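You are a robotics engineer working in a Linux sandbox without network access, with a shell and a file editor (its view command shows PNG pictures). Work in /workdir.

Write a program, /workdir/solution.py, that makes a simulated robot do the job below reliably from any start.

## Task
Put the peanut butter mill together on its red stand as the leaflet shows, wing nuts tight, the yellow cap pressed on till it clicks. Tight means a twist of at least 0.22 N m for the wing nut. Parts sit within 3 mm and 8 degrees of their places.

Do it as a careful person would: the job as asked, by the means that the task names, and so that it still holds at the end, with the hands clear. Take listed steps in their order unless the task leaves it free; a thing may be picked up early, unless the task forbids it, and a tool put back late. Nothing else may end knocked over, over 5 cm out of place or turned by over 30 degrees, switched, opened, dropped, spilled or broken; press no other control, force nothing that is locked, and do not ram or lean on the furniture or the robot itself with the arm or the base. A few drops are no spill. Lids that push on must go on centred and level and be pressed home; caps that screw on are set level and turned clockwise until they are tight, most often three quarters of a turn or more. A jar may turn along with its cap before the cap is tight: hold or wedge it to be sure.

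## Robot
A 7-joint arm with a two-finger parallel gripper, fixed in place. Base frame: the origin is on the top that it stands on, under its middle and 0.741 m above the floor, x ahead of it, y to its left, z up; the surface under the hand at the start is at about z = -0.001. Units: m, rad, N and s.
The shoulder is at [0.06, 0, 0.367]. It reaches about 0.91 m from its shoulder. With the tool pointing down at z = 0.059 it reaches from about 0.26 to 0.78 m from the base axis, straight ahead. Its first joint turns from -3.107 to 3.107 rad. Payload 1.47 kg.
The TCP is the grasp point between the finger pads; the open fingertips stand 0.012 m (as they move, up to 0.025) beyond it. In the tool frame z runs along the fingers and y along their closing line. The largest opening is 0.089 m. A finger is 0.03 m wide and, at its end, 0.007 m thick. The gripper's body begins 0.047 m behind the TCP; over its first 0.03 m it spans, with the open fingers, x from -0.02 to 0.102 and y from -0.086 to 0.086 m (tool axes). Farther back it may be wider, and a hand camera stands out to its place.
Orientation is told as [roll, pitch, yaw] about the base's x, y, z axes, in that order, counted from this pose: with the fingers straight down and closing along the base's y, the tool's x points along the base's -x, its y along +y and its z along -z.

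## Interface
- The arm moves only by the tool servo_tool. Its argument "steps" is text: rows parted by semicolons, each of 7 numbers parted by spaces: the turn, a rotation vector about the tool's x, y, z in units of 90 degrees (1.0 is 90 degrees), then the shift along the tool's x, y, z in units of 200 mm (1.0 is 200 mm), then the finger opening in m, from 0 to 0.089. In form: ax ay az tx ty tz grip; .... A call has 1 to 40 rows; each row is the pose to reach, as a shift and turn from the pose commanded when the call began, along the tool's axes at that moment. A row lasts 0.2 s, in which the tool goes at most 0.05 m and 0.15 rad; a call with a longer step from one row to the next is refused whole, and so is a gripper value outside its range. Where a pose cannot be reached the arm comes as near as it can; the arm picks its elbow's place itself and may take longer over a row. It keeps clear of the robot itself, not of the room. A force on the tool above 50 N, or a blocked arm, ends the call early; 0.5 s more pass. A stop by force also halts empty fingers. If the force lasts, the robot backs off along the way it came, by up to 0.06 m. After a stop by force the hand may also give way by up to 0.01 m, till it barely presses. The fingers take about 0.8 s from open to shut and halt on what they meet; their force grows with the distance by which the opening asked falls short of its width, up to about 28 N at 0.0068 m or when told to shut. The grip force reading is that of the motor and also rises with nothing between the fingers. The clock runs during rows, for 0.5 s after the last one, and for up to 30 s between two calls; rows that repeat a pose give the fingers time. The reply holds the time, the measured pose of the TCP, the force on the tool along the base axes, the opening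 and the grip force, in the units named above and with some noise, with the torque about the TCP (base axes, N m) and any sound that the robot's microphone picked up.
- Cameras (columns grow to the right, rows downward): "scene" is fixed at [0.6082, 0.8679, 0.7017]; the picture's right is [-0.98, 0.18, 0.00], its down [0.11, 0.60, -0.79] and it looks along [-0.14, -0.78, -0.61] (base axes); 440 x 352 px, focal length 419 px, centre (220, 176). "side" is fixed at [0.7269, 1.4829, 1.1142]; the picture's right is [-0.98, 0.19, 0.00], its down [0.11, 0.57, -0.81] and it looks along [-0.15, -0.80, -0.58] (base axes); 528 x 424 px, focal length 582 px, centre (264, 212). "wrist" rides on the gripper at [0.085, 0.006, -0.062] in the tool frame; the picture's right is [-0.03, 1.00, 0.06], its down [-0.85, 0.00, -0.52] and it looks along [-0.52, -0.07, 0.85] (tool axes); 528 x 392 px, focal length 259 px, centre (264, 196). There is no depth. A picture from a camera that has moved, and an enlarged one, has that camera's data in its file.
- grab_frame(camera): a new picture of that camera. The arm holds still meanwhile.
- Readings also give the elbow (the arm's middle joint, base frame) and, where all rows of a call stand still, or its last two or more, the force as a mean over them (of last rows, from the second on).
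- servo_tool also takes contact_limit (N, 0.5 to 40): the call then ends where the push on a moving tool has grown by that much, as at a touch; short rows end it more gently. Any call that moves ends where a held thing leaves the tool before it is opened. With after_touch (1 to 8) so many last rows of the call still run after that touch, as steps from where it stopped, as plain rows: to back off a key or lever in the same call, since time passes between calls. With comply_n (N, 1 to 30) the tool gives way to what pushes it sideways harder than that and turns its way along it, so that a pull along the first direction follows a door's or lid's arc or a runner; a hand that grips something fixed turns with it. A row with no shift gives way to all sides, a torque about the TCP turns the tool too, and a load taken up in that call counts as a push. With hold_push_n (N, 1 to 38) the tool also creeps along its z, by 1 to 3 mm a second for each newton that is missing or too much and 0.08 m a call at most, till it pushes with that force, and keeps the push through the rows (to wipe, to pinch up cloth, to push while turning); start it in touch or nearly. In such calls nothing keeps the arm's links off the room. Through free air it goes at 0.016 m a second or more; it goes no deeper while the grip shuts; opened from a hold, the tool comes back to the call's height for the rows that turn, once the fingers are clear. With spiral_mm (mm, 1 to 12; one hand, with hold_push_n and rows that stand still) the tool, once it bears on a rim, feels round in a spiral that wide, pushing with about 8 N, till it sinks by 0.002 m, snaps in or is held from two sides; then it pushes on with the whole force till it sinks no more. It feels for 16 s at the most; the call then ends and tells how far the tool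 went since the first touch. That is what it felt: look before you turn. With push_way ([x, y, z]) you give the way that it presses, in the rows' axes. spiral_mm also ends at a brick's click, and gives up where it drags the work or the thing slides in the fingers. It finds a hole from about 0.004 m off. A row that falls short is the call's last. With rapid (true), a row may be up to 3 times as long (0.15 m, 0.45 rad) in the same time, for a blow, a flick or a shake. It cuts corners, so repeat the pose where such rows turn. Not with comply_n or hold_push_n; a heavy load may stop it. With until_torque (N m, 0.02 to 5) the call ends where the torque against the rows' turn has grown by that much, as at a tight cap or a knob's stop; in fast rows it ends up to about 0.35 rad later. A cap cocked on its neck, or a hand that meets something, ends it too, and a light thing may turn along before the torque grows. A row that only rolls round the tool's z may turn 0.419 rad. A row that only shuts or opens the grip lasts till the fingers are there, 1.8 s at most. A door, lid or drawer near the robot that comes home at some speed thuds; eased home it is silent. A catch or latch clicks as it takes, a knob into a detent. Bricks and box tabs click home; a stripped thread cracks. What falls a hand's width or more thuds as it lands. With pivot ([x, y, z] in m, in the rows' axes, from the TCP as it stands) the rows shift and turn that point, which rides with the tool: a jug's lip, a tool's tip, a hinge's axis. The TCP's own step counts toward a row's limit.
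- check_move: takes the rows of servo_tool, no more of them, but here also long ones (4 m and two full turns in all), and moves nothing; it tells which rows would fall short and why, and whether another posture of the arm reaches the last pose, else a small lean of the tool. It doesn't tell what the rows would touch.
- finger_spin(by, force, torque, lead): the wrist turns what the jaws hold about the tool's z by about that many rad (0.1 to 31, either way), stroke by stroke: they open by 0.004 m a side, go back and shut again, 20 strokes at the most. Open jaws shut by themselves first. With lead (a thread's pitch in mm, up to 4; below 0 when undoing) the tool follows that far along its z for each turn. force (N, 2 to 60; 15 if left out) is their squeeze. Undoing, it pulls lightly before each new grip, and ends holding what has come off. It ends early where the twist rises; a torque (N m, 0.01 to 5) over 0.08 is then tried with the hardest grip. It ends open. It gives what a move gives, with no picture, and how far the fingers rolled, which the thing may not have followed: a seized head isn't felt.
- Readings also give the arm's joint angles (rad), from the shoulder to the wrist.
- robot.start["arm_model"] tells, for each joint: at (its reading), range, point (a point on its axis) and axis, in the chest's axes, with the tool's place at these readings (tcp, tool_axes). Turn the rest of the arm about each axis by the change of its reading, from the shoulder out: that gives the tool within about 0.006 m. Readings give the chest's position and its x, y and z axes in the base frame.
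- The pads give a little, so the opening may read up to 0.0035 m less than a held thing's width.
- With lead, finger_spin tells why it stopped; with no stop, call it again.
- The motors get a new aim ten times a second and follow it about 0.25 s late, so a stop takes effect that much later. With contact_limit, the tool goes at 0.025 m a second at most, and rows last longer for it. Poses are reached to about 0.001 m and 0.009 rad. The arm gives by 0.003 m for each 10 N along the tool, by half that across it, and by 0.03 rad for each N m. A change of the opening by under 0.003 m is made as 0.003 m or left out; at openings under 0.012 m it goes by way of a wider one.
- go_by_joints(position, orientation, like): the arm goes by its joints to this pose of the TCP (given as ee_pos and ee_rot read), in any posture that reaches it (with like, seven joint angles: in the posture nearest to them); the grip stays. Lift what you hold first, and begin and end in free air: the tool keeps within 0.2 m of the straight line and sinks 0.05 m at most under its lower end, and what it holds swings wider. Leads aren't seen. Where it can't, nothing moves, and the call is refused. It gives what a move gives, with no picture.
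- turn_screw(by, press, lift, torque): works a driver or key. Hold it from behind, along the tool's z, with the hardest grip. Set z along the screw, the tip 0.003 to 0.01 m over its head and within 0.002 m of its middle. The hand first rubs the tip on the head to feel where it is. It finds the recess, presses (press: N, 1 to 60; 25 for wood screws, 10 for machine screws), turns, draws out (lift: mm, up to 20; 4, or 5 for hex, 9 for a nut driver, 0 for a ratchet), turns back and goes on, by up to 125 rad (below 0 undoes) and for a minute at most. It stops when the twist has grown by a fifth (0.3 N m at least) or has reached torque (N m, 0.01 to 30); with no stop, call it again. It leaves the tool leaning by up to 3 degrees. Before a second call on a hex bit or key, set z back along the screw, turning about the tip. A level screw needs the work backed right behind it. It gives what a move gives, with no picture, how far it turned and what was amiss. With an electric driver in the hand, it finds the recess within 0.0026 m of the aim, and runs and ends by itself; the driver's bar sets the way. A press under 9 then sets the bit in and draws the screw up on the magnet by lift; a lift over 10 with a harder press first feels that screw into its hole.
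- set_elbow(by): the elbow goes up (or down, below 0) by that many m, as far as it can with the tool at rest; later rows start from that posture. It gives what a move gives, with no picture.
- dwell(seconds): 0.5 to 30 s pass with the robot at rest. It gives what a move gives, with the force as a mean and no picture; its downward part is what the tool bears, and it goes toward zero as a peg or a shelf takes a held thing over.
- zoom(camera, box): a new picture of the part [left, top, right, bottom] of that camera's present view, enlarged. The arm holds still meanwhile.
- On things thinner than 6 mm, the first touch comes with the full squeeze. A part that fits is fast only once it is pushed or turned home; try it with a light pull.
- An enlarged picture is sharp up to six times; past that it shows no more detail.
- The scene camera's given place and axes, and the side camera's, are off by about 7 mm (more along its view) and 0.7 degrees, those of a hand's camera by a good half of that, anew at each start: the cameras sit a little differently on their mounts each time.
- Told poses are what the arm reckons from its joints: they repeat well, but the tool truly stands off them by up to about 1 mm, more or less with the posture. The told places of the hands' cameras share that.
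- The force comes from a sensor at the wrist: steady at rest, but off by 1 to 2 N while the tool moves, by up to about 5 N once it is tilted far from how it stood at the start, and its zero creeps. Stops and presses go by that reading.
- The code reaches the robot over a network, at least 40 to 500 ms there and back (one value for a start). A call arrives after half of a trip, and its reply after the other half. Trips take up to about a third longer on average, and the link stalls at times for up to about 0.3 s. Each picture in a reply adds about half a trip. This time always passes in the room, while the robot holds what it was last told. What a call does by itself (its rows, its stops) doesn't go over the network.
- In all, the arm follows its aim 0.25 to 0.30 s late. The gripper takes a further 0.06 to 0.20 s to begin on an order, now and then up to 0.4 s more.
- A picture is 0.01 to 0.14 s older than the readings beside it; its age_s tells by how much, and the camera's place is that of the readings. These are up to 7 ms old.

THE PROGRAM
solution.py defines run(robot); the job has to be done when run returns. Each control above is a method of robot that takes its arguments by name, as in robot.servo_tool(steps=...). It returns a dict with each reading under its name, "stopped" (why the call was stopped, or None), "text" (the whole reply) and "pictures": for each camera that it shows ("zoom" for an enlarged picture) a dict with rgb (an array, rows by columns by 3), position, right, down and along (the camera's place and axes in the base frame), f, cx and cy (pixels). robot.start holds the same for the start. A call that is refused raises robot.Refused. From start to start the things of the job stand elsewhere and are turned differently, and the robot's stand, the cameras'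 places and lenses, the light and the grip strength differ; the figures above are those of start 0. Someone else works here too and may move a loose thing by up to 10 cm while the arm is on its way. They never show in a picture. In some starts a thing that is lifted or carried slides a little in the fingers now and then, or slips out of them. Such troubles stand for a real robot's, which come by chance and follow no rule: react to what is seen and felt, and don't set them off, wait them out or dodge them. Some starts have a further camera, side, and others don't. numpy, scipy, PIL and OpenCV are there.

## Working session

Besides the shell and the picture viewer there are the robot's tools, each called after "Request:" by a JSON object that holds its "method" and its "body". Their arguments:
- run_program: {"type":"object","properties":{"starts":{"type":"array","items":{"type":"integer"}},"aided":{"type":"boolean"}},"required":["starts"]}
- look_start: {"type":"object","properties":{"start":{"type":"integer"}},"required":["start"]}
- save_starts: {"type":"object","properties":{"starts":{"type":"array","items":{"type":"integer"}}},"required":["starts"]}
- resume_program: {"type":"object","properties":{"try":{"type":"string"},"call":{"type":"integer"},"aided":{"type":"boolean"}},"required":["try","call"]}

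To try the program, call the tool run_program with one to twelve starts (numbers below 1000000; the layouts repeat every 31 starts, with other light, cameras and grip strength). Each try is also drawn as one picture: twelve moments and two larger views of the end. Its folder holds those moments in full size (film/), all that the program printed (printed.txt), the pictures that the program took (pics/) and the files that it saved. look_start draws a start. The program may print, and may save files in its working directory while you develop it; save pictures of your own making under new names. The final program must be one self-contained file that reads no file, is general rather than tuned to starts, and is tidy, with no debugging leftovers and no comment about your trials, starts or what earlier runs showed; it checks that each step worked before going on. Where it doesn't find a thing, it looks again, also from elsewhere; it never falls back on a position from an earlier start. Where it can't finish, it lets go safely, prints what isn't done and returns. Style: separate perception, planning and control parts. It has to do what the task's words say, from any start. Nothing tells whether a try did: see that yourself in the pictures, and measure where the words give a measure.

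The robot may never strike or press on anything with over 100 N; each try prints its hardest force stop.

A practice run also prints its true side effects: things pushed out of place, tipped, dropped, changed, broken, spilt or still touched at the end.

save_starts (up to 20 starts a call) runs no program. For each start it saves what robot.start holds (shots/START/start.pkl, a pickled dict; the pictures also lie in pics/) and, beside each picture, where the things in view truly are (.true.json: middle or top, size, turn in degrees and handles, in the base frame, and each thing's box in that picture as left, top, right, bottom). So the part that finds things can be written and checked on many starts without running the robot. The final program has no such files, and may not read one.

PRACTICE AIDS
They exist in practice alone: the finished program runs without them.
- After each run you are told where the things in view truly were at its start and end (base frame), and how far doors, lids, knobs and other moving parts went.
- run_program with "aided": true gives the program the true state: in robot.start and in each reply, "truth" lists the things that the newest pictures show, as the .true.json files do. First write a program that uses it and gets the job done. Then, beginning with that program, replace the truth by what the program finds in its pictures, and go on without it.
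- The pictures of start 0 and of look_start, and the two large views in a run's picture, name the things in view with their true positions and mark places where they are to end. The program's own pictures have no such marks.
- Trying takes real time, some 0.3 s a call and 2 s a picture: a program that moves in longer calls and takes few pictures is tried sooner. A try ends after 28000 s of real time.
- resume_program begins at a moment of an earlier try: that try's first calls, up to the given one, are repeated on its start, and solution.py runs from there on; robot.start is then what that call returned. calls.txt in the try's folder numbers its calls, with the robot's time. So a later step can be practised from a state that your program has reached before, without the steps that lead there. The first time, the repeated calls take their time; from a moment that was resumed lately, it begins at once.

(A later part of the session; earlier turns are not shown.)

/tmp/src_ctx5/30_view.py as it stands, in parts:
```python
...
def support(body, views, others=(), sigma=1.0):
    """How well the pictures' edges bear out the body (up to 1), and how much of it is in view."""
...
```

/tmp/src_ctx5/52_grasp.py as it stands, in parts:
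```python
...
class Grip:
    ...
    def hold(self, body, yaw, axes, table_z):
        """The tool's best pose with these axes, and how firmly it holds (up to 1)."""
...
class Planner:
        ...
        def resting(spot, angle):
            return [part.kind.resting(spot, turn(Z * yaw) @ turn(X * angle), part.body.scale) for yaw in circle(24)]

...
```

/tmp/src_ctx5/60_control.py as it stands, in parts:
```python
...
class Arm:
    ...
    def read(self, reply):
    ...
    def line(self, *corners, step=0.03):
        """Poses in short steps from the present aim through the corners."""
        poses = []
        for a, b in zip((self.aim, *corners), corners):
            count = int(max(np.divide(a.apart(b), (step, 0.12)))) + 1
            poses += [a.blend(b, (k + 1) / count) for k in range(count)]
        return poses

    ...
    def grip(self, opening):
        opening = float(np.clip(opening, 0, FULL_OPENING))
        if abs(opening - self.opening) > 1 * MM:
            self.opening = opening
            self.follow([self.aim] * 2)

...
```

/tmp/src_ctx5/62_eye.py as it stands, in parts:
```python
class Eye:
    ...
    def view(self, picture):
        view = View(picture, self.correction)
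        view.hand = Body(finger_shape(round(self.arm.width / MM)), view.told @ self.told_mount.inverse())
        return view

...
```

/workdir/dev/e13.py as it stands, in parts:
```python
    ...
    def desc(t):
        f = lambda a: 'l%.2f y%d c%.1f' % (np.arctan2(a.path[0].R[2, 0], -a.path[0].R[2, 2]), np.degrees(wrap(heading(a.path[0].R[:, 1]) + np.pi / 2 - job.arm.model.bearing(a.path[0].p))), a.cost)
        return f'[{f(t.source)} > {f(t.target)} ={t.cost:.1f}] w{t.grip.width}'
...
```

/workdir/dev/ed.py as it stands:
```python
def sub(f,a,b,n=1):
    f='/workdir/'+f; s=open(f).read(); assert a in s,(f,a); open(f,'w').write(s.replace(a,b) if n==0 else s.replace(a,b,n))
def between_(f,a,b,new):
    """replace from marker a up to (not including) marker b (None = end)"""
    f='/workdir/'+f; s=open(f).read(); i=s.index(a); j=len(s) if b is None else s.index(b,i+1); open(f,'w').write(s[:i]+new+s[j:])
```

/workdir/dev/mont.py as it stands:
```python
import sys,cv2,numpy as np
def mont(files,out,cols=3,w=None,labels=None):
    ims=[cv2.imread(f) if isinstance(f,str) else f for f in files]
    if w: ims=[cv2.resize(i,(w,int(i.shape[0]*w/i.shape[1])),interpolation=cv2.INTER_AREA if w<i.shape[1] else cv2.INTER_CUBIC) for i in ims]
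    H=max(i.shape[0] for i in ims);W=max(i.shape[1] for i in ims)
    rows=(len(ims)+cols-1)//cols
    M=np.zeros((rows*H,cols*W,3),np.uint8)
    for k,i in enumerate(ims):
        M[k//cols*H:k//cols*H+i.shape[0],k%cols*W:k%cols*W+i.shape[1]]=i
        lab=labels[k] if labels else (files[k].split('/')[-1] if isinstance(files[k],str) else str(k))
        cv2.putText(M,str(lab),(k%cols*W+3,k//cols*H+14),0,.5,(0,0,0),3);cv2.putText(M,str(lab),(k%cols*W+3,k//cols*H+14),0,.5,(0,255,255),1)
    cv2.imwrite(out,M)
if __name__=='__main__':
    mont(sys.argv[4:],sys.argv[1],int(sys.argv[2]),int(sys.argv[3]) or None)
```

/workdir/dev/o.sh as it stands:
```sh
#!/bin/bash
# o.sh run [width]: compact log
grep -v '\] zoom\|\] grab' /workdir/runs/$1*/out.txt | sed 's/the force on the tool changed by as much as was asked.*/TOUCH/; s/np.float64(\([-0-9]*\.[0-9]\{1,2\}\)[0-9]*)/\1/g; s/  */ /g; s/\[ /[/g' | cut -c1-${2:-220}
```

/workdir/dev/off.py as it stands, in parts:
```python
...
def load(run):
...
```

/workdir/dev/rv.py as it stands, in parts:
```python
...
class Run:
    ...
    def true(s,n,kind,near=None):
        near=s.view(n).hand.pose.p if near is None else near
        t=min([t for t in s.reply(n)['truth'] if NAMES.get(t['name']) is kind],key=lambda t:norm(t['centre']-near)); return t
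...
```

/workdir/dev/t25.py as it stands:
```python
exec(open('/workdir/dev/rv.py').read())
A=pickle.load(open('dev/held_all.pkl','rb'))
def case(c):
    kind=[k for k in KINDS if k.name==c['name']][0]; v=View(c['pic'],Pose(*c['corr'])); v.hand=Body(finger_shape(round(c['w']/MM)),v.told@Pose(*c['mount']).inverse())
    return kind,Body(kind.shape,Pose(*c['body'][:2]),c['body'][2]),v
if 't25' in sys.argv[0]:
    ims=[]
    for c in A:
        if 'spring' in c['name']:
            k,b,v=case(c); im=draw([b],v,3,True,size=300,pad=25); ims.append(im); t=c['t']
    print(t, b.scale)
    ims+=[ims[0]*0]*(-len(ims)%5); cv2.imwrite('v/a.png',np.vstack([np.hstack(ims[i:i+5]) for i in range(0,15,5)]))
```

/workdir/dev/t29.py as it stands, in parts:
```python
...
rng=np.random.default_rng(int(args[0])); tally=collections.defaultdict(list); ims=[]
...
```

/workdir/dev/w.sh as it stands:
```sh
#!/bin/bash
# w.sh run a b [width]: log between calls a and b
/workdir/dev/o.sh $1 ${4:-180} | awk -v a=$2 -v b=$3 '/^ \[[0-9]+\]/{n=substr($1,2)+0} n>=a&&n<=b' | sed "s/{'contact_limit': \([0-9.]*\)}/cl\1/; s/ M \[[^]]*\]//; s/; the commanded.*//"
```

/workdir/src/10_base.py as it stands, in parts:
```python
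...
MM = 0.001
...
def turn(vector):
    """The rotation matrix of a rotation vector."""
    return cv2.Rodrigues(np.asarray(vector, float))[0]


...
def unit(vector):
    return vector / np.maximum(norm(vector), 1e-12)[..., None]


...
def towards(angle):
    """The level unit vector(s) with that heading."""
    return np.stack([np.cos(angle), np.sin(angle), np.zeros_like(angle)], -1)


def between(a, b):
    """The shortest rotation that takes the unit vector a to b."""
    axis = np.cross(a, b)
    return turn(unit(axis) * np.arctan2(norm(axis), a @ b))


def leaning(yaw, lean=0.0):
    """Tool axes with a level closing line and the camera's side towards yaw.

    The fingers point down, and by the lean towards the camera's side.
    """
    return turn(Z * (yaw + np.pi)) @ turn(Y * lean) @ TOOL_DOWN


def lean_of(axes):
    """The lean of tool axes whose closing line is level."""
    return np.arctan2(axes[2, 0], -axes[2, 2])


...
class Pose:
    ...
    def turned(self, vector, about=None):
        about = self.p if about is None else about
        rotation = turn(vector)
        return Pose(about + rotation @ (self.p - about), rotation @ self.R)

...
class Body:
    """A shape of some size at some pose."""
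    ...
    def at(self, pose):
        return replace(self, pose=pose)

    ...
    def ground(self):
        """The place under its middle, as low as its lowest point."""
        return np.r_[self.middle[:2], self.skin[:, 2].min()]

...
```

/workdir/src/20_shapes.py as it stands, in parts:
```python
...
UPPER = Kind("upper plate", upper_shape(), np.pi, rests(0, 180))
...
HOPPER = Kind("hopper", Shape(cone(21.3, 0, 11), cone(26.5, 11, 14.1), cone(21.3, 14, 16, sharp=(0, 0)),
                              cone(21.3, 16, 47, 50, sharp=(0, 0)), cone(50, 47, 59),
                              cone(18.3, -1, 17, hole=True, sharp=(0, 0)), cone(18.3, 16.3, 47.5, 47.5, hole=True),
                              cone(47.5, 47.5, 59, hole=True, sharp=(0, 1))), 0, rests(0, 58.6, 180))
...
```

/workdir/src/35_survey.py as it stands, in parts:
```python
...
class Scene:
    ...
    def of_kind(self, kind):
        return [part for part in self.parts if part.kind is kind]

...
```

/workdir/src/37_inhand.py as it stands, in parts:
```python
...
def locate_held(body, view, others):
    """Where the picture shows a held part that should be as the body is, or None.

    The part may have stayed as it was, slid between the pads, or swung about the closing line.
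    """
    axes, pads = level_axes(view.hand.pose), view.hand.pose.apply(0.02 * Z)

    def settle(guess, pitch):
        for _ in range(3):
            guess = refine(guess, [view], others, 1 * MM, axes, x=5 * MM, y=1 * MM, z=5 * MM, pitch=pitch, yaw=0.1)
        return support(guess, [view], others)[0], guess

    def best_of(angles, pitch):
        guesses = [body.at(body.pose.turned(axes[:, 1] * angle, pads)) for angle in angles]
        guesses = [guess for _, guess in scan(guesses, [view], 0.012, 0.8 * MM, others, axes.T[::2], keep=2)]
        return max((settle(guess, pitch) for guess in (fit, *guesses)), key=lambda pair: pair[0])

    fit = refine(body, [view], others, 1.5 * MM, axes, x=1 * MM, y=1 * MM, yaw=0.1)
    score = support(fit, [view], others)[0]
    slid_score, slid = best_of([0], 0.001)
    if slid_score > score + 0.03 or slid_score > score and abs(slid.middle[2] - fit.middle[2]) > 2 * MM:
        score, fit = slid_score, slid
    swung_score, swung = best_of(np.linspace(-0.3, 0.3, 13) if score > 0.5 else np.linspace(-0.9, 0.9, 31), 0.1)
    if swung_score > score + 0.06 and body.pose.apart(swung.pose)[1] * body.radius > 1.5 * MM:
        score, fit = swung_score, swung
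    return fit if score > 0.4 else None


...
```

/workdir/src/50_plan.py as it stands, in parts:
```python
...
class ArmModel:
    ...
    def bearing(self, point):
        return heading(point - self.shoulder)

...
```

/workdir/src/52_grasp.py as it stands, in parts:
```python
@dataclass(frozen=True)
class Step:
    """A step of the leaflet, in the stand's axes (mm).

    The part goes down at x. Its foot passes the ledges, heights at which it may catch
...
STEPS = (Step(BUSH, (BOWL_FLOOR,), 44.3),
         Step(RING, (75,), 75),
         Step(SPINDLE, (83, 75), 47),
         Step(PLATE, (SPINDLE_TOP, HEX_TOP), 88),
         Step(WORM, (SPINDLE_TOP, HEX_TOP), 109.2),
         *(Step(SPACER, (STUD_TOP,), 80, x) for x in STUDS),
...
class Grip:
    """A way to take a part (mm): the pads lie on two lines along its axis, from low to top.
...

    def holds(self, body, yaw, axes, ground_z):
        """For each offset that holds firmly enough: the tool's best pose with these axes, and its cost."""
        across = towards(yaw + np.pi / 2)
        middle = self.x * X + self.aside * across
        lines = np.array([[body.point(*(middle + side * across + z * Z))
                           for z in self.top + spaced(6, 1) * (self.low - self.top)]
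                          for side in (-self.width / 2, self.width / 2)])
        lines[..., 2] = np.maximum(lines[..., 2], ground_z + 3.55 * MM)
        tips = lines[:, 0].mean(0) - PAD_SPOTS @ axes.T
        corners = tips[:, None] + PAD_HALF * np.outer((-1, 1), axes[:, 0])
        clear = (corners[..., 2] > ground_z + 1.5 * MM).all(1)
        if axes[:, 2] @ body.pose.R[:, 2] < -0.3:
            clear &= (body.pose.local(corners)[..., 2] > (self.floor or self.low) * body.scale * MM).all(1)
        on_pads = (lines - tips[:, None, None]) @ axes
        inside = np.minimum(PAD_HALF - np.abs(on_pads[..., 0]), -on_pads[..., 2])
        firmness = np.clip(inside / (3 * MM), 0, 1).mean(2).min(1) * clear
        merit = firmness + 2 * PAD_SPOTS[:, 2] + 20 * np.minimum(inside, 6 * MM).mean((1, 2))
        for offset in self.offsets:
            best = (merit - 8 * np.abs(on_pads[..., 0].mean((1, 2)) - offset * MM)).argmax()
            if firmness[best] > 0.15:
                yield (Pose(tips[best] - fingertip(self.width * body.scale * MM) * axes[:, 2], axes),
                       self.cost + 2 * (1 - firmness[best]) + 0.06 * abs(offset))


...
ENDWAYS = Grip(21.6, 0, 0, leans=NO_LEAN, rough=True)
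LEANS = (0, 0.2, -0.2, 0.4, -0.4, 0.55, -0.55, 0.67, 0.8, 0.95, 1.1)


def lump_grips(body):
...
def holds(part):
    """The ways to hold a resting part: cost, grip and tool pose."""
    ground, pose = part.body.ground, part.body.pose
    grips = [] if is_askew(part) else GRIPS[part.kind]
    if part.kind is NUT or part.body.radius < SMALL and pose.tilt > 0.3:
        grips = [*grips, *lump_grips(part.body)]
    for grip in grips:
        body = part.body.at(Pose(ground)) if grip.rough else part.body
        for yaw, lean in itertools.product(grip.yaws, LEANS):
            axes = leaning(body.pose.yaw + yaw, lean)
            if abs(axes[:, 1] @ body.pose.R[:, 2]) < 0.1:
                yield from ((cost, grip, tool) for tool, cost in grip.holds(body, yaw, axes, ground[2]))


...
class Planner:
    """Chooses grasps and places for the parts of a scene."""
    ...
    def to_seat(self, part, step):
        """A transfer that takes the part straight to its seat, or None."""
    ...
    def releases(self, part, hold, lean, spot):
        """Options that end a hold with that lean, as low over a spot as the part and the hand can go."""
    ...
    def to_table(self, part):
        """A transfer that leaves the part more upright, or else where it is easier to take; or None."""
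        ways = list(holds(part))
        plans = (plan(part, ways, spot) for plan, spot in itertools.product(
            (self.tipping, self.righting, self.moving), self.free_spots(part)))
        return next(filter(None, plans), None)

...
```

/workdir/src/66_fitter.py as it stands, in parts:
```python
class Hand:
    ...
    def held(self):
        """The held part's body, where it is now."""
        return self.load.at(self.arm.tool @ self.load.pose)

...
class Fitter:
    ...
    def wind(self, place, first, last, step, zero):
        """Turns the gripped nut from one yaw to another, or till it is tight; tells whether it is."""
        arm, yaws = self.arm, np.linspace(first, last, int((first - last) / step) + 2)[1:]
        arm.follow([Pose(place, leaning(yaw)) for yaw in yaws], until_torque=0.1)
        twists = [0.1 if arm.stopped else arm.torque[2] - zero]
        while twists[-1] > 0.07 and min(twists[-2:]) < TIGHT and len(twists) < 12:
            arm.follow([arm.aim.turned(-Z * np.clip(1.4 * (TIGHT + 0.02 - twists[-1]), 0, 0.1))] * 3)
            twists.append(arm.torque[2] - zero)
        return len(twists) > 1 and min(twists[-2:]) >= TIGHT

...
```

View /workdir/v/a.png

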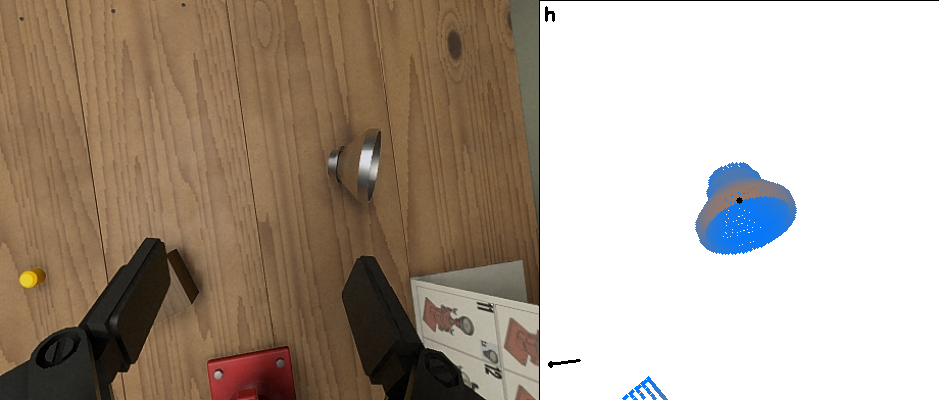

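```bash
cd /workdir && dev/w.sh 028_start62 243 292 | cut -c1-150 | grep -v 'go_by' | head -70; echo; dev/w.sh 028_start92 426 436 220
```

```text
 [243] servo t382 [490.4 32.7 169.7] F [-0.2 -0.1 -4. ] w 50.0 25.4 
 [244] servo t384 cl5 [490.1 35.3 162.3] F [2.5 1.4 -5.4] w 49.7 25.3 stopped in row 8: TOUCH
gap 31.2 [-0.3 2. ] d[0.8 -1.4 -2.3] yaw -139.0 tilt 11
 [245] servo t385 [490.7 33.9 165.2] F [1.5 1.5 -5.1] w 49.7 25.7 
inhand True [-0.8 -0.1 0. ] [0. 0. -0.2] [0.44 0.71] d[1. -1.9 -2.2] yaw -139.0 tilt 10
 [247] servo t387 [491.3 33.4 165.9] F [0.3 1.5 -5.4] w 49.7 25.8 
 [248] servo t389 cl5 [490.9 33.4 163.2] F [1.6 1.2 -4.8] w 49.7 25.4 stopped in row 6: TOUCH
gap 36.3 [-0.5 0.2] d[1. -2.7 -6.3] yaw -138.0 tilt 10
 [249] servo t390 [491. 32.9 164.9] F [2.1 1. -4.3] w 49.7 25.6 
 [250] servo t391 [490.8 32.3 165.7] F [2.3 0.6 -4.7] w 49.7 25.2 
 [251] servo t393 cl5 [491.2 32.1 164.1] F [2.4 2. -2.8] w 49.7 25.7 stopped in row 5: TOUCH
gap 37.2 [0.8 0. ] d[0.7 -2.4 -6.2] yaw -137.0 tilt 9
 [252] servo t394 [491.1 32.1 164.1] F [3.5 2. -5.2] w 49.7 25.7 
 [253] servo t395 [490.2 33.4 164.2] F [2.5 2.7 -1.9] w 49.7 25.5 
 [254] servo t396 cl5 [490.2 33.3 164.2] F [2.3 1.7 -1.9] w 49.7 25.8 stopped in row 4: TOUCH
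gap 37.2 [-0.2 1.1] d[0.7 -2.5 -6.3] yaw -138.0 tilt 9
 [255] servo t397 [489.9 33.6 164.2] F [3. 2.1 -4.5] w 49.7 25.2 
 [256] servo t398 [490.2 33.3 164.2] F [1.3 0.5 -2.3] w 49.7 25.3 
 [257] servo t400 cl5 [490.8 34.7 160.5] F [4.1 1.5 -5.5] w 49.7 25.3 stopped in row 6: TOUCH
gap 33.5 [0.5 1.5] d[1. -1.9 -6.6] yaw -138.0 tilt 12
 [258] servo t401 [490.9 35. 161.4] F [9.2 3. -13.9] w 49.7 25.4 
 [259] servo t402 [491. 34. 161.] F [3.2 3. -5.2] w 49.7 25.9 
 [260] servo t404 cl5 [491.1 34. 160.8] F [2.9 1.9 -2.8] w 49.7 24.9 stopped in row 3: TOUCH
gap 33.9 [-0.3 1.9] d[0.8 -2.3 -5.9] yaw -138.0 tilt 11
 [261] servo t405 [491.1 33.1 163.6] F [2.7 2.1 -5.7] w 49.7 25.7 
inhand True [3.6 0.4 -9.6] [0.1 -7.4 2.8] [0.57 0.68] d[0.8 -0.4 2.9] yaw -138.0 tilt 10
PRINT Setback: the upper plate does not go down to its seat.
 [263] servo t410 cl20 [491.2 32. 245. ] F [0.9 -0.2 -4.6] w 49.7 25.3 
 [272] servo t426 [306.9 -397.1 53.5] F [-0.4 0. -4.7] w 49.7 25.1 
inhand True [-1.6 -0.6 -3.9] [-0. -3.5 0.9] [0.59 0.71] d[-2. 0.7 -10. ] yaw 83.0 tilt 6
 [274] servo t428 [306.8 -396.9 53.5] F [-0.4 0. -4.8] w 49.7 25.4 
 [275] servo t431 cl1.5 [307.5 -397.1 46.2] F [-0.5 0.5 -3.9] w 49.7 25.4 stopped in row 10: TOUCH
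 [276] servo t432 cl6 [307.6 -397.3 46.2] F [-0.4 0.1 -3.3] w 49.7 25.5 stopped in row 5: TOUCH
 [277] servo t434 cl6 [307.6 -397.4 46.2] F [-0.5 0.1 -3.3] w 49.7 25.1 stopped in row 4: TOUCH
 [278] servo t435 [307.6 -397.4 46.1] F [-0.5 0.6 -0.4] w 58.3 0.0 
 [279] servo t437 [308. -396.7 113.7] F [-0.5 0.1 -0.4] w 58.3 0.0 
refit True [0.3 -0.9 -0. ] [-0. 0. -173.5] [0.76 0.95] d[0.4 -0.5 0.9] yaw 83.0 tilt 0
===== 7 upper plate call 280
 [281] servo t442 [308. -396.9 113.6] F [-0.3 0. -0.6] w 67.1 0.0 
refit True [0.5 0.1 0. ] [0. 0. -0.] [0.77 0.77] d[-0.1 -0.6 0.9] yaw 83.0 tilt 0
take [l0.67 y51 c0.2 > l0.67 y-55 c0.9 =1.9] w52
 [284] servo t447 [307.6 -399.6 62.4] F [0.2 0.6 0.1] w 67.1 0.0 
 [285] servo t449 cl5 [308.1 -399.3 37.5] F [0.1 0.5 0.3] w 67.1 0.1 
 [286] servo t450 [307.9 -399.2 37.5] F [-0.3 0.4 0.3] w 49.7 28.2 
 [287] servo t452 [308.1 -398.5 107.4] F [0.1 0.8 -4.7] w 49.7 27.6 

 [426] servo t886 cl6 [362.1 -23.6 153.5] F [1. -0.2 0.1] w 14.1 0.0 
 [427] servo t888 [361.2 -23.6 153.4] F [-1.4 -0.3 0.1] w 4.0 25.4 
 [428] servo t891 {'until_torque': 0.1} [361.4 -23.6 153.3] F [-0.7 -0.4 0.2] w 4.0 26.2 stopped in row 5: the torque grew by the amount asked
 [429] servo t892 [361.4 -23.7 153.3] F [0.9 -0.1 0.4] w 4.0 25.6 
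 [430] servo t893 [361.5 -23.7 153.3] F [-1.1 -1.2 2.9] w 4.0 26.1 
 [431] servo t895 [361.5 -23.7 153.2] F [1.4 -0.4 -0.5] w 14.1 0.1 
 [432] servo t897 cl6 [362.9 -23.9 161.4] F [1.2 -0.2 1.1] w 14.1 0.1 stopped in row 5: TOUCH
PRINT Setback: the arm did not get through.
 [433] servo t899 cl20 [362.6 -23.8 181.6] F [1. -0.2 -0.2] w 14.1 0.1 
===== 11 wing nut call 433
 [434] go_by t901 [362.1 -23.8 223.8] F [1.5 -0.2 -0.1] w 14.1 0.0 
seated True [-0.7 0.1 0. ] [0. 0. -0.1] [0.92 0.96] d[-1.1 -0.5 -0.4] yaw -129.0 tilt 0
 [436] servo t906 cl6 [361.6 -23.4 153.7] F [0.9 -0.5 -0.1] w 14.1 0.0 
```

```bash
cd /workdir && dev/w.sh 028_start62 224 244 | cut -c1-150 | grep -v 'go_by'; dev/o.sh 028_start92 200 | awk '/^ \[(41[89]|4[234][0-9])\]/' | cut -c1-150; ls runs/028_start62/o_*held* | head -20 | xargs -n1 basename | tr '\n' ' '
```

```text
 [226] servo t354 [488.1 34.6 256.2] F [0.7 -0.4 -4.9] w 50.0 27.0 
inhand True [0.1 -0.2 0. ] [-0. -0. 0.] [0.59 0.72] d[1.1 -0.1 -0.2] yaw -137.0 tilt 0
host [-0.6 -0.2 0. ] [0.81 0.49]
 [229] servo t357 [489.1 36.2 245.5] F [1. -0.9 -4.4] w 50.0 26.2 
 [230] servo t364 cl5 [490.2 35.1 170.6] F [0.8 -1.4 -2.9] w 50.0 26.4 stopped in row 31: TOUCH
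gap 37.5 [0.5 -0.9] d[1. -0.5 0.4] yaw -137.0 tilt 1
 [231] servo t365 [489.2 36.1 173.3] F [0.7 -0.5 -4.6] w 50.0 26.4 
inhand True [0.1 0.2 0. ] [-0. 0. 1.1] [0.6 0.7] d[0.8 -0.5 -0.3] yaw -137.0 tilt 0
 [233] servo t368 [489.5 35.8 173.7] F [1. -0.7 -4.5] w 50.0 26.9 
 [234] servo t369 cl5 [489.9 35.7 170.3] F [0.4 -0.1 -2.4] w 50.0 26.7 stopped in row 6: TOUCH
gap 37.2 [0.4 -0.4] d[0.1 -0. -0.3] yaw -139.0 tilt 1
 [235] servo t370 [489.7 36.2 173.2] F [0.9 -0.3 -4.4] w 50.0 26.4 
 [236] servo t372 [489.6 35.9 173.7] F [0.7 -0.7 -4.9] w 50.0 26.9 
 [237] servo t374 cl5 [490.2 34.9 170.7] F [1.7 -1.5 -2.8] w 50.0 26.3 stopped in row 7: TOUCH
gap 37.6 [0.9 -1.2] d[0.7 -0.2 -0.7] yaw -138.0 tilt 1
 [238] servo t374 [489. 35.9 173. ] F [0.4 -0.4 -4.5] w 50.0 26.0 
 [239] servo t376 [489.3 35.9 173. ] F [0.5 -0.7 -4.5] w 50.0 26.6 
 [240] servo t378 cl5 [489.5 36.1 166.7] F [2.2 -0.1 -4.7] w 50.0 26.6 stopped in row 9: TOUCH
gap 33.6 [0.2 -0. ] d[0.3 -1.4 0.3] yaw -139.0 tilt 7
 [241] servo t379 [489.6 36. 169.3] F [2.9 0.7 -5.4] w 50.0 26.4 
inhand True [2.3 -0.2 -0.3] [0.1 -7.3 1.4] [0.68 0.68] d[0.6 -0.6 0.1] yaw -139.0 tilt 7
 [243] servo t382 [490.4 32.7 169.7] F [-0.2 -0.1 -4. ] w 50.0 25.4 
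 [244] servo t384 cl5 [490.1 35.3 162.3] F [2.5 1.4 -5.4] w 49.7 25.3 stopped in row 8: TOUCH
gap 31.2 [-0.3 2. ] d[0.8 -1.4 -2.3] yaw -139.0 tilt 11
 [418] servo t863 {'contact_limit': 6} [362.1 -23.2 154.5] F [1.1 -0.5 0.1] M [0.08 0.18 0.01] w 14.1 0.1 
 [419] servo t865 [361.3 -23.1 154. ] F [-1.7 -0.3 0.6] M [0.06 0.22 0.01] w 4.0 25.4 
 [420] servo t870 {'until_torque': 0.1} [361.2 -24.4 153.5] F [0.9 -3.9 -0.3] M [0.07 0.19 0.05] w 4.0 25.6 
 [421] servo t871 [362. -23.7 154.5] F [1.6 -0.5 -0.3] M [0.07 0.25 0.01] w 14.1 0.1 
 [422] servo t875 {'contact_limit': 6} [362.1 -23.6 154.1] F [1.6 -0.3 -0.3] M [0.05 0.24 0.01] w 14.1 0.0 
 [423] servo t877 [361. -23.2 153.6] F [-1.3 0.5 0.8] M [0.09 0.23 0.01] w 4.0 26.2 
 [424] servo t881 {'until_torque': 0.1} [361.4 -24.5 153.3] F [-1. -2.1 0.1] M [0. 0.14 0.05] w 4.0 26.7 
 [425] servo t882 [362. -23.3 153.3] F [1.2 -0.7 -0.1] M [0.1 0.18 0. ] w 14.1 0.0 
 [426] servo t886 {'contact_limit': 6} [362.1 -23.6 153.5] F [1. -0.2 0.1] M [0.04 0.15 0.01] w 14.1 0.0 
 [427] servo t888 [361.2 -23.6 153.4] F [-1.4 -0.3 0.1] M [0.05 0.22 0.02] w 4.0 25.4 
 [428] servo t891 {'until_torque': 0.1} [361.4 -23.6 153.3] F [-0.7 -0.4 0.2] M [0.06 0.19 0.04] w 4.0 26.2 stopped in row 5: the torque grew by the a
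 [429] servo t892 [361.4 -23.7 153.3] F [0.9 -0.1 0.4] M [0.06 0.22 0.15] w 4.0 25.6 
 [430] servo t893 [361.5 -23.7 153.3] F [-1.1 -1.2 2.9] M [0.28 0.04 0.03] w 4.0 26.1 
 [431] servo t895 [361.5 -23.7 153.2] F [1.4 -0.4 -0.5] M [0.06 0.22 0. ] w 14.1 0.1 
 [432] servo t897 {'contact_limit': 6} [362.9 -23.9 161.4] F [1.2 -0.2 1.1] M [0.05 0.21 0.01] w 14.1 0.1 stopped in row 5: TOUCH
 [433] servo t899 {'contact_limit': 20} [362.6 -23.8 181.6] F [1. -0.2 -0.2] M [0.04 0.16 0. ] w 14.1 0.1 
 [434] go_by t901 [362.1 -23.8 223.8] F [1.5 -0.2 -0.1] M [0.03 0.22 0.01] w 14.1 0.0 
 [436] servo t906 {'contact_limit': 6} [361.6 -23.4 153.7] F [0.9 -0.5 -0.1] M [0.08 0.14 0.01] w 14.1 0.0 
 [437] servo t907 [361.5 -23.5 153.4] F [1.1 -1.9 0. ] M [0.1 0.11 0. ] w 4.0 26.0 
 [438] servo t908 {'until_torque': 0.1} [361.5 -23.5 153.4] F [0.9 -0.1 0.2] M [-0.08 0.22 -0.16] w 4.0 25.6 stopped in row 2: the torque grew by the 
 [439] servo t910 [361.5 -23.5 153.4] F [1.5 -0.7 0. ] M [0.07 0.16 0.28] w 4.0 26.1 
 [440] servo t911 [361.6 -23.6 153.4] F [0.7 -1.1 0.1] M [0.07 0.15 0.31] w 4.0 25.9 
 [441] servo t913 [361.5 -23.6 153.4] F [0.9 -0.9 0.1] M [0.03 0.18 0.3 ] w 4.0 25.7 
 [442] servo t914 [361.5 -23.6 153.4] F [1.4 -0.4 -0.2] M [0.06 0.22 0.02] w 14.1 0.1 
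 [443] servo t916 [361.5 -23.6 243.3] F [1.2 -0.1 0.1] M [0. 0.17 0.01] w 14.1 0.1 
 [444] dwell t917 {'seconds': 0.5} [361.5 -23.5 243.2] F [1.2 0. -0.1] M [-0.01 0.19 0.01] w 14.1 0.0 
 [445] servo t921 [361.5 -23.6 243.2] F [1. 0. 0.1] M [-0.01 0.16 0.01] w 20.9 0.0 
 [446] go_by t924 [686.8 68.2 135.7] F [0.8 -0.2 0.3] M [0.01 0.13 0.01] w 20.9 0.0 
 [448] servo t926 [687. 66.7 91.6] F [0.9 -0.2 0.3] M [0.03 0.13 0.01] w 20.9 0.2 
 [449] servo t928 {'contact_limit': 5} [686.6 67.5 65.9] F [0.9 -0.2 0.2] M [0.02 0.14 0.01] w 20.9 0.0 
o_0095_held.jpg o_0114_held.jpg o_0132_held.jpg o_0153_held.jpg o_0171_held.jpg o_0192_held.jpg o_0209_held.jpg o_0227_held.jpg o_0232_held.jpg o_0242_held.jpg o_0246_held.jpg o_0262_held.jpg o_0273_held.jpg o_0295_held.jpg o_0300_held.jpg o_0320_held.jpg o_0338_held.jpg o_0357_held.jpg o_0473_held.jpg 
```

```bash
cd /workdir && dev/w.sh 028_start62 213 224 | cut -c1-150; dev/w.sh 028_start62 293 304 | cut -c1-150 | grep -v '^ \['; grep scale runs/028_start62/out.txt; python3 dev/mont.py v/a.png 2 560 runs/028_start62/o_0227_held.jpg runs/028_start62/o_0295_held.jpg; cat dev/t27.py; for r in runs/028* runs/025*; do dev/o.sh $(basename $r) | grep -v '^ \[' | awk '/^scale/{print} /^=====/{on=($2==7)} on' | grep -E 'scale|inhand|gap' | head -4 | cut -c1-110; done
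```

```text
 [213] servo t331 [431.3 -12. 108.3] F [-0.1 -0.5 0. ] w 24.5 0.3 
 [214] servo t333 [431. -11. 238.7] F [0. -0.6 -0.3] w 24.5 0.1 
seated True [1. 0.7 0. ] [0. 0. -0.] [0.85 0.76] d[1.4 1.4 1.1] yaw 32.0 tilt 0
===== 7 upper plate call 215
 [216] dwell t334 {'seconds': 0.5} [431. -11.8 238.7] F [0.2 -0.8 0.1] w 24.5 0.0 
 [217] servo t341 [431. -11.8 238.7] F [0.2 -0.8 -0.2] w 67.1 0.0 
 [218] go_by t344 [344.4 -102.6 107. ] F [1.1 -0.4 0. ] w 67.1 0.1 
refit True [1. 1.1 0. ] [0. 0. -0.1] [0.81 0.95] d[0.7 -0.2 0.9] yaw -142.0 tilt 0
take [l0.67 y102 c0.4 > l0.67 y79 c0.9 =2.2] w52
 [220] servo t345 [345.4 -101.5 62.3] F [0.8 -0.8 0.3] w 67.1 0.1 
 [221] servo t347 cl5 [345.3 -101.3 37.1] F [0.8 -0.6 0.1] w 67.1 0.0 
 [222] servo t348 [345.2 -101.3 37.1] F [0.9 -0.9 0.2] w 50.4 27.9 
 [223] servo t350 [344.8 -100.8 107.2] F [0.4 -0.5 -4.6] w 50.4 28.2 
 [224] go_by t351 [405.2 -100.7 167.7] F [0.6 -0.6 -4.7] w 50.0 26.8 
inhand True [-0.7 0.2 -2.3] [0. 2.9 0.2] [0.78 0.84] d[0.1 0.4 0.8] yaw 39.0 tilt 3
host [-0. -0.1 0. ] [0.86 0.5 ]
gap 35.2 [0.4 -0.4] d[0.9 0.6 0.7] yaw 39.0 tilt 0
inhand True [-0. 0.3 0. ] [0. -0. 0.] [0.76 0.79] d[0.2 0.2 -0.1] yaw 39.0 tilt 0
gap 20.9 [0. -0.] d[0.3 1.2 0.1] yaw 39.0 tilt 1
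scale 0.9804902909895054 stand [488.4  36.6  -1.4] -140.6587939846075
exec(open('/workdir/dev/t25.py').read())
ims=[]
for c in A:
    k,b,v=case(c); t=c['t']; f=locate_held(b,v,()); true=(np.array(t['centre'])-b.middle)@level_axes(v.hand.pose)*1e3; fit=((f or b).middle-b.middle)@level_axes(v.hand.pose)*1e3
    bad=np.abs(true-fit)[[0,2]].max()>2.2
    if bad or abs(fit[2])>.5 or abs(true[2])>2 or t['tilt']>2: print(c['run'],c['n'],k.name,'true',true.round(1),t['tilt'],'fit',fit.round(1),f and round(np.degrees(f.pose.tilt)),f and round(support(f,[v])[0],2),'BAD'*int(bad))
    if bad: im=draw([f or b],v,2,True,size=320,pad=25); cv2.putText(im,c['run'][-2:]+' %d'%c['n'],(3,15),0,.5,(0,255,255)); ims.append(im)
ims+=[ims[0]*0]*(-len(ims)%5); cv2.imwrite('v/a.png',np.vstack([np.hstack(ims[i:i+5]) for i in range(0,min(15,len(ims)),5)]))
scale 0.9804902909895054 stand [488.4 36.6 -1.4] -140.6587939846075
inhand True [0.1 -0.2 0. ] [-0. -0. 0.] [0.59 0.72] d[1.1 -0.1 -0.2] yaw -137.0 tilt 0
gap 37.5 [0.5 -0.9] d[1. -0.5 0.4] yaw -137.0 tilt 1
inhand True [0.1 0.2 0. ] [-0. 0. 1.1] [0.6 0.7] d[0.8 -0.5 -0.3] yaw -137.0 tilt 0
scale 0.9502469953313789 stand [375.5 126.4 -4.9] -142.08436420931034
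inhand True [-0.2 -0.5 0. ] [-0. -0. 0.] [0.69 0.72] d[0.2 -0.1 0.2] yaw -142.0 tilt 0
gap 0.7 [-0.8 0.1] d[0.9 0.1 0.2] yaw -142.0 tilt 0
scale 0.9775380142445287 stand [419.1 47.4 -1.9] -139.3319082421397
inhand True [0.5 0.4 0. ] [0. 0. -0.1] [0.73 0.7 ] d[-0.4 -0.3 0.3] yaw 41.0 tilt 0
gap 1.3 [-0.1 -0.1] d[0.3 -0.2 -0.5] yaw 42.0 tilt 0
scale 0.9624152720780392 stand [499.1 183.5 -2.2] -140.77719034756927
inhand True [0.2 0.2 0. ] [-0. 0. 0.] [0.75 0.79] d[1.2 -0.8 0.5] yaw -141.0 tilt 0
gap 0.9 [-0.5 -0.1] d[0.4 -1.5 -0.2] yaw -141.0 tilt 0
scale 0.9440475312892646 stand [411.5 66.7 -3.2] -132.88998755465553
inhand True [0.2 -0.2 0. ] [0. 0. -0.1] [0.68 0.78] d[-0. 0.2 1.1] yaw 47.0 tilt 0
gap 0.5 [-0.3 -0.1] d[0.4 0.5 0.3] yaw 47.0 tilt 0
scale 0.9920424974835949 stand [416.8 22.8 -7.7] -139.96326871964956
inhand True [-0.1 -0.6 0. ] [0. 0. -0.] [0.77 0.79] d[-0.8 0.2 -0.7] yaw 40.0 tilt 0
gap 21.1 [0.5 -0.7] d[-0.6 -0.3 -1.2] yaw 40.0 tilt 3
gap 1.4 [0.1 -0.1] d[-1.2 0.1 -0.5] yaw 40.0 tilt 1
scale 0.9509166987909414 stand [417.1 -229.7 -7.2] -178.21661220133757
inhand True [0.1 -0.6 0. ] [0. 0. -0.2] [0.69 0.68] d[0.5 -0.2 -0.8] yaw 2.0 tilt 0
gap 0.9 [0.2 -0.3] d[-0.3 0.4 -0.9] yaw 2.0 tilt 0
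scale 0.9681766219862769 stand [530.7 138.2 -4.6] -136.50428186406137
inhand True [-1.9 0.6 -2.9] [0. 4.6 0.1] [0.82 0.86] d[0.9 0.1 0.5] yaw -137.0 tilt 5
gap 10.5 [0.2 -0.5] d[0.1 0.2 1. ] yaw -137.0 tilt 1
inhand True [0.2 -0.2 0. ] [0. 0. -0.3] [0.81 0.68] d[0.1 -0.2 0.3] yaw -137.0 tilt 1
scale 0.9794887841784303 stand [488.4 36.6 -1.1] -140.52074867560117
inhand True [0.2 -0.1 0. ] [-0. -0. 0.3] [0.77 0.72] d[0.9 0.1 1. ] yaw -140.0 tilt 0
gap 0.4 [-0.1 0.4] d[0.7 0.3 0.3] yaw -141.0 tilt 0
scale 0.9442144870564223 stand [411.6 66.7 -3.3] -132.80801242788792
inhand True [0.5 -0. 0. ] [-0. 0. 0.] [0.83 0.96] d[0.3 -0.8 1. ] yaw 30.0 tilt 0
inhand True [0.9 0.2 0. ] [0. 0. -0.1] [0.79 0.85] d[1.3 0.4 1.2] yaw 47.0 tilt 0
gap 20.0 [0.6 -0.7] d[0.8 0.6 -0.1] yaw 47.0 tilt 1
scale 0.9514530081602964 stand [456.1 136.2 -6.3] -128.32381986974084
inhand True [0.2 -0.2 -1.2] [0. -0. -0.2] [0.76 0.77] d[0.6 -0.2 1.8] yaw -129.0 tilt 0
gap 0.7 [0.2 -0.4] d[1. 0.1 1.4] yaw -128.0 tilt 1
scale 0.9917908135511285 stand [416.9 22.8 -7.5] -139.97730557409133
inhand True [0.3 0.3 0. ] [-0. 0. -0.1] [0.86 0.82] d[-0.3 1.3 -0.8] yaw 165.0 tilt 0
inhand True [-0.2 0.1 0. ] [0. -0. -0.3] [0.82 0.71] d[-1. 0.8 -0.9] yaw -140.0 tilt 0
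gap 1.0 [0.1 0.1] d[-1. 0.8 -1.2] yaw -140.0 tilt 0
```

View /workdir/v/a.png

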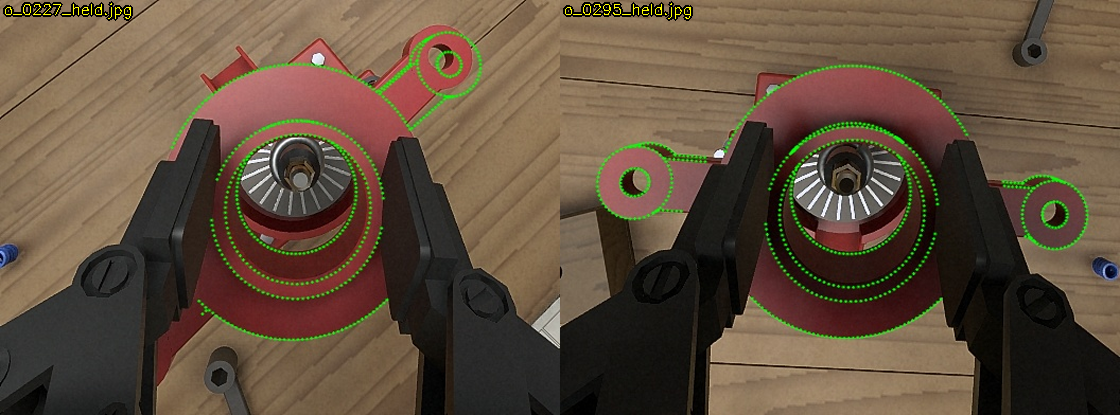

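```bash
cd /workdir && cat > /tmp/e.py <<'E'
exec(open('/workdir/dev/ed.py').read())
f='src/37_inhand.py'
sub(f,"    The part may have stayed as it was, slid between the pads, or swung about the closing line.","    The part may have stayed as it was, slid or spun between the pads, or swung about the closing line.")
sub(f,'''    def best_of(angles, pitch):
        guesses = [body.at(body.pose.turned(axes[:, 1] * angle, pads)) for angle in angles]
''','''    def best_of(angles, axis, pivot, pitch):
        guesses = [body.at(body.pose.turned(axis * angle, pivot)) for angle in angles]
''')
sub(f,"    slid_score, slid = best_of([0], 0.001)\n","""    spins = np.linspace(-0.16, 0.16, 17) if body.radius > 0.06 else [0]
    slid_score, slid = best_of(spins, body.pose.R[:, 2], body.pose.p, 0.001)
""")
sub(f,"    swung_score, swung = best_of(np.linspace(-0.3, 0.3, 13) if score > 0.5 else np.linspace(-0.9, 0.9, 31), 0.1)\n","""    swings = np.linspace(-0.3, 0.3, 13) if score > 0.5 else np.linspace(-0.9, 0.9, 31)
    swung_score, swung = best_of(swings, axes[:, 1], pads, 0.1)
""")
f='src/52_grasp.py'
sub(f,'''    def holds(self, body, yaw, axes, ground_z):''','''    def holds(self, body, axes, ground_z):''')
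sub(f,"        across = towards(yaw + np.pi / 2)\n        middle","        across = unit(-axes[:, 1] @ body.pose.R * [1, 1, 0])\n        middle")
sub(f,"        clear = (corners[..., 2] > ground_z + 1.5 * MM).all(1)\n","        clear = (corners[..., 2] > ground_z + (1.5 + abs(axes[2, 1]) * (self.width / 2 + 12)) * MM).all(1)\n")
sub(f,'''        for offset in self.offsets:
            best = (merit - 8 * np.abs(on_pads[..., 0].mean((1, 2)) - offset * MM)).argmax()
            if firmness[best] > 0.15:
''','''        choices = {(merit - 8 * np.abs(on_pads[..., 0].mean((1, 2)) - offset * MM)).argmax(): offset
                   for offset in self.offsets[::-1]}
        for best, offset in choices.items():
            if firmness[best] > 0.15:
''')
sub(f,"0.8, 0.95, 1.1)\n","0.8, 0.95, 1.1)\nROLLS = (0, 0.35, -0.35, 0.7, -0.7, 1.05, -1.05)\n")
sub(f,'''    """The ways to hold a resting part: cost, grip and tool pose."""''','''    """The ways to hold a resting part: cost, grip and tool pose.

    The closing line is level, or else rolled about the axis of a round part that lies on its side.
    """''')
between_(f,"        for yaw, lean in itertools.product(grip.yaws, LEANS):","\n\n@dataclass\nclass Access",'''        rolls = ROLLS if abs(body.pose.R[2, 2]) < 0.95 and grip.yaws == Grip.yaws else (0,)
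        for yaw, lean in itertools.product(grip.yaws, LEANS):
            level, axis = leaning(body.pose.yaw + yaw, lean), body.pose.R[:, 2]
            for roll in rolls if abs(level[:, 1] @ axis) < 0.1 else ():
                for tool, cost in grip.holds(body, turn(axis * roll) @ level, ground[2]):
                    yield cost + 1.5 * abs(roll), grip, tool
''')
E
python3 /tmp/e.py; grep -n "lean_of" src/*.py; cat dev/t29.py; cat dev/t25.py | head -20
```

```text
src/10_base.py:72:def lean_of(axes):
src/52_grasp.py:278:            if grip.leans[0] <= lean_of(hold.R) <= grip.leans[1]:
src/52_grasp.py:314:                lean = wrap(lean_of(part.body.pose.R.T @ tool.R) + side * (tilt + short))
src/52_grasp.py:330:        options = [option for hold in ways for option in self.releases(part, hold, lean_of(hold[2].R), spot)]
src/52_grasp.py:344:        leans = [lean_of(part.body.pose.R.T @ tool.R)] * (not plan.grip.rough) + [lean_of(tool.R)]
# every kind x fallen posture at random places: is there a chain to the seat?   t29.py seed n [near]
import sys; args=sys.argv[1:]; sys.argv[0]='x'; exec(open('/workdir/dev/t23.py').read())
rng=np.random.default_rng(int(args[0])); tally=collections.defaultdict(list); ims=[]
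firsts={s.kind:i for i,s in enumerate(STEPS)}
for rep in range(int(args[1])):
  for kind,i in firsts.items():
    for j,P in enumerate(kind.postures):
        if os.environ.get('K') and os.environ['K'] not in kind.name: continue
        if P[2,2]>.99 and len(args)<3 or P[2,2]<-.99 and kind in (PLATE,UPPER): continue
        lay=int(rng.integers(31)); arm,sc,pl,part=upto(lay,i); was=(part.body or sc.stand).middle
        for _ in range(2000):
            place=sc.stand.pose.p+towards(rng.uniform(0,6.3))*rng.uniform(.07,.14) if len(args)>2 else np.r_[(was+rng.uniform(0,.8)*(sc.stand.pose.p-was))[:2]+rng.normal(0,.03,2),sc.table_z]
            b=kind.resting(place,turn(Z*rng.uniform(0,6.3))@P,sc.scale)
            if not any(b.overlaps(o) for o in sc.bodies(part)) and pl.room(part).for_points(b.skin)>.003: break
        part.body=b; o=''; t0=time.time(); ok=False
        for k in range(6):
            t=pl.to_seat(part,STEPS[i]); ok=bool(t); who=part
            for who in () if ok else (part,*pl.neighbours(part)):
                t=pl.to_table(who)
                if t: break
            if not t: break
            o+=('' if who is part else who.kind.name[-5:])+desc(pl,t)
            if ok: break
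            who.body=fall(who,t,sc)
        tally[kind.name,j].append((k if ok else 'X',round(time.time()-t0)))
        if not ok: pickle.dump(dumps(sc,arm,Eye(arm.robot,arm)),open(f"/tmp/fail_{args[0]}_{len(ims)}_{i}.pkl","wb")); ims.append(top(sc,part.body.middle,f'{lay} {kind.name} {j}'))
        if os.environ.get('V') or not ok or k>3: print(lay,kind.name,j,'r%.2f'%arm.model.span(b.middle),mm(sc.stand.pose.local(b.middle))[:2],o,'' if ok else 'FAIL',flush=True)
for k,v in tally.items(): print(*k,' '.join(f'{a}/{b}s' for a,b in v))
if ims: ims=ims[:12]; ims+=[ims[0]*0]*(-len(ims)%4); cv2.imwrite(f'v/f{args[0]}.png',np.vstack([np.hstack(ims[i:i+4]) for i in range(0,len(ims),4)]))
exec(open('/workdir/dev/rv.py').read())
A=pickle.load(open('dev/held_all.pkl','rb'))
def case(c):
    kind=[k for k in KINDS if k.name==c['name']][0]; v=View(c['pic'],Pose(*c['corr'])); v.hand=Body(finger_shape(round(c['w']/MM)),v.told@Pose(*c['mount']).inverse())
    return kind,Body(kind.shape,Pose(*c['body'][:2]),c['body'][2]),v
if 't25' in sys.argv[0]:
    ims=[]
    for c in A:
        if 'spring' in c['name']:
            k,b,v=case(c); im=draw([b],v,3,True,size=300,pad=25); ims.append(im); t=c['t']
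    print(t, b.scale)
    ims+=[ims[0]*0]*(-len(ims)%5); cv2.imwrite('v/a.png',np.vstack([np.hstack(ims[i:i+5]) for i in range(0,15,5)]))
```

```bash
cd /workdir && cat > /tmp/e.py <<'E'
exec(open('/workdir/dev/ed.py').read())
f='src/52_grasp.py'
sub(f,"\n\n@dataclass\nclass Access",'''

def resting_lean(part, tool):
    """The lean with which a hold keeps the part's posture, once its closing line is rolled level."""
    closing = tool.R[:, 1]
    level = unit(np.cross(Z, part.body.pose.R[:, 2])) if abs(closing[2]) > 0.1 else closing
    return lean_of(between(closing, level * np.sign(level @ closing)) @ tool.R)


@dataclass
class Access''')
sub(f,"self.releases(part, hold, lean_of(hold[2].R), spot)","self.releases(part, hold, resting_lean(part, hold[2]), spot)")
sub(f,"(not plan.grip.rough) + [lean_of(tool.R)]","(not plan.grip.rough) + [resting_lean(part, tool)]")
sub('src/66_fitter.py',"while twists[-1] > 0.07 and min","while max(twists[-2:]) > 0.07 and min")
# far test
s=open('/workdir/dev/t29.py').read()
s=s.replace("            b=kind.resting(place,turn","            if os.environ.get('FAR'): place=np.r_[(arm.model.shoulder+rng.uniform(.72,.85)*towards(arm.model.bearing(sc.stand.pose.p)+rng.uniform(0,.3)))[:2],sc.table_z]\n            b=kind.resting(place,turn")
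open('/workdir/dev/t29.py','w').write(s)
E
python3 /tmp/e.py; cat > /tmp/x.py <<'E'
import sys; sys.argv=['x']; exec(open('/workdir/dev/t23.py').read())
R=Run('runs/028_start62'); sc,m,mount=R.scene,R.model,R.mount; pl=Planner(m,sc,mount); part=sc.of_kind(HOPPER)[0]
part.body=Body(HOPPER.shape,Pose(*pickle.load(open('/tmp/hop.pkl','rb'))),sc.scale)
t=pl.to_seat(part,STEPS[12]); print(t and (desc(pl,t),t.source.path[0].R))
t=pl.to_table(part); print(t and (desc(pl,t),t.goal.pose.tilt))
with open('runs/028_start62/held.pkl','rb') as f:
    while True:
        try: n,name,p,Rr,s=pickle.load(f)
        except EOFError: break
        if name=='upper plate':
            v=R.view(n); b=Body(UPPER.shape,Pose(p,Rr),s); t0=time.time(); r=locate_held(b,v,[]); print(n,np.degrees(r.pose.yaw).round(1),np.degrees(r.pose.tilt).round(1),support(r,[v])[0].round(2),R.true(n,UPPER)['yaw'],R.true(n,UPPER)['tilt'],time.time()-t0)
E
python3 /tmp/x.py; (FAR=1 timeout 500 python3 dev/t29.py 1 2 > /tmp/a.txt & FAR=1 timeout 500 python3 dev/t29.py 2 2 > /tmp/b.txt; wait; cat /tmp/a.txt /tmp/b.txt | cut -c1-200)
```

```text
None
('[w5 l0.03 y-62 c0.2 > l1.02 y91 c0.0 =1.8]', np.float64(5.16191365590357e-08))
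227 42.8 0.2 0.76 -137.0 0 1.1303393840789795
232 43.0 0.2 0.73 -137.0 0 1.1561236381530762
242 39.7 7.3 0.66 -139.0 7 1.1526007652282715
246 42.3 0.1 0.55 -139.0 10 1.114100694656372
262 42.3 0.3 0.48 -138.0 10 1.3581440448760986
273 -95.3 14.4 0.52 83.0 6 1.0344805717468262
295 39.3 2.9 0.78 39.0 3 1.2570340633392334
300 39.4 0.1 0.74 39.0 0 1.2645416259765625
8 spindle 0 r0.85 [-446.9  172.1] opper[w5 l0.00 y-62 c0.0 > l0.00 y5 c0.0 =0.4] FAIL
12 wing nut 2 r0.82 [-467.6  188.5] [w26 l0.95 y33 c0.1 > l0.95 y91 c0.0 =2.0][w38 l0.00 y9 c0.0 > l0.54 y90 c0.0 =1.9][w23 l0.00 y4 c0.0 > l0.00 y-60 c0.0 =1.0][w22 l-0.04 y114 c0.0 > l1.16 y-92 c0.5
28 hopper 1 r0.74 [-362.2  103.2]  FAIL
21 crank 1 r0.81 [-318.1  125.7]  FAIL
17 spindle 0 r0.76 [-366.8   23.8]  worm[w21 l0.00 y-1 c0.0 > l0.00 y0 c0.0 =0.0]g nut[w38 l-0.20 y65 c0.0 > l0.95 y92 c0.1 =1.6] FAIL
brass bush 1 1/5s 1/4s
brass bush 2 1/4s 2/5s
white ring 1 3/6s 2/3s
spindle 0 X/2s X/4s
feed worm 1 1/1s 2/3s
black spacer 1 2/4s 2/4s
blue spring 1 2/3s 2/3s
wing nut 0 0/1s 0/0s
wing nut 2 4/3s 3/2s
wing nut 3 2/2s 2/2s
wing nut 4 2/2s 2/2s
hopper 1 X/6s 0/1s
hopper 2 1/3s 1/3s
crank 1 X/1s 1/1s
crank 2 1/1s 1/2s
yellow cap 1 2/3s 2/3s
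yellow cap 2 3/4s 3/4s
1 white ring 1 r0.82 [-473.    73.4] plate[w28 l0.40 y-5 c0.0 > l0.40 y59 c0.3 =1.2]opper[w5 l0.00 y34 c0.0 > l0.00 y-6 c0.0 =0.4][w32 l0.80 y34 c0.2 > l0.80 y-150 c0.5 =9.1][w32 l-0.20 y32 c0.0 > l0.
5 spindle 0 r0.80 [-451.3   85.6] opper[w5 l0.00 y2 c0.0 > l0.00 y5 c0.0 =0.4]plate[w28 l0.40 y-2 c0.0 > l0.40 y59 c0.3 =1.3] FAIL
24 hopper 1 r0.73 [-309.6  120.7]  FAIL
22 spindle 0 r0.81 [-349.8  -21.4]  FAIL
27 wing nut 2 r0.85 [-391.4  145.7]  FAIL
27 wing nut 3 r0.84 [-368.6  183.8]  FAIL
28 crank 1 r0.80 [-405.   161.4]  FAIL
25 yellow cap 2 r0.82 [ 322.2 -117.7]  FAIL
brass bush 1 2/8s 1/3s
brass bush 2 2/8s 2/5s
white ring 1 4/13s 1/1s
spindle 0 X/3s X/0s
feed worm 1 1/2s 1/2s
black spacer 1 2/8s 2/5s
blue spring 1 2/4s 2/4s
wing nut 0 2/2s 2/2s
wing nut 2 3/2s X/2s
wing nut 3 2/2s X/2s
wing nut 4 2/3s 2/2s
hopper 1 X/8s 1/3s
hopper 2 1/4s 1/4s
crank 1 1/2s X/1s
crank 2 2/3s 1/2s
yellow cap 1 2/2s 2/3s
yellow cap 2 3/4s X/2s
```

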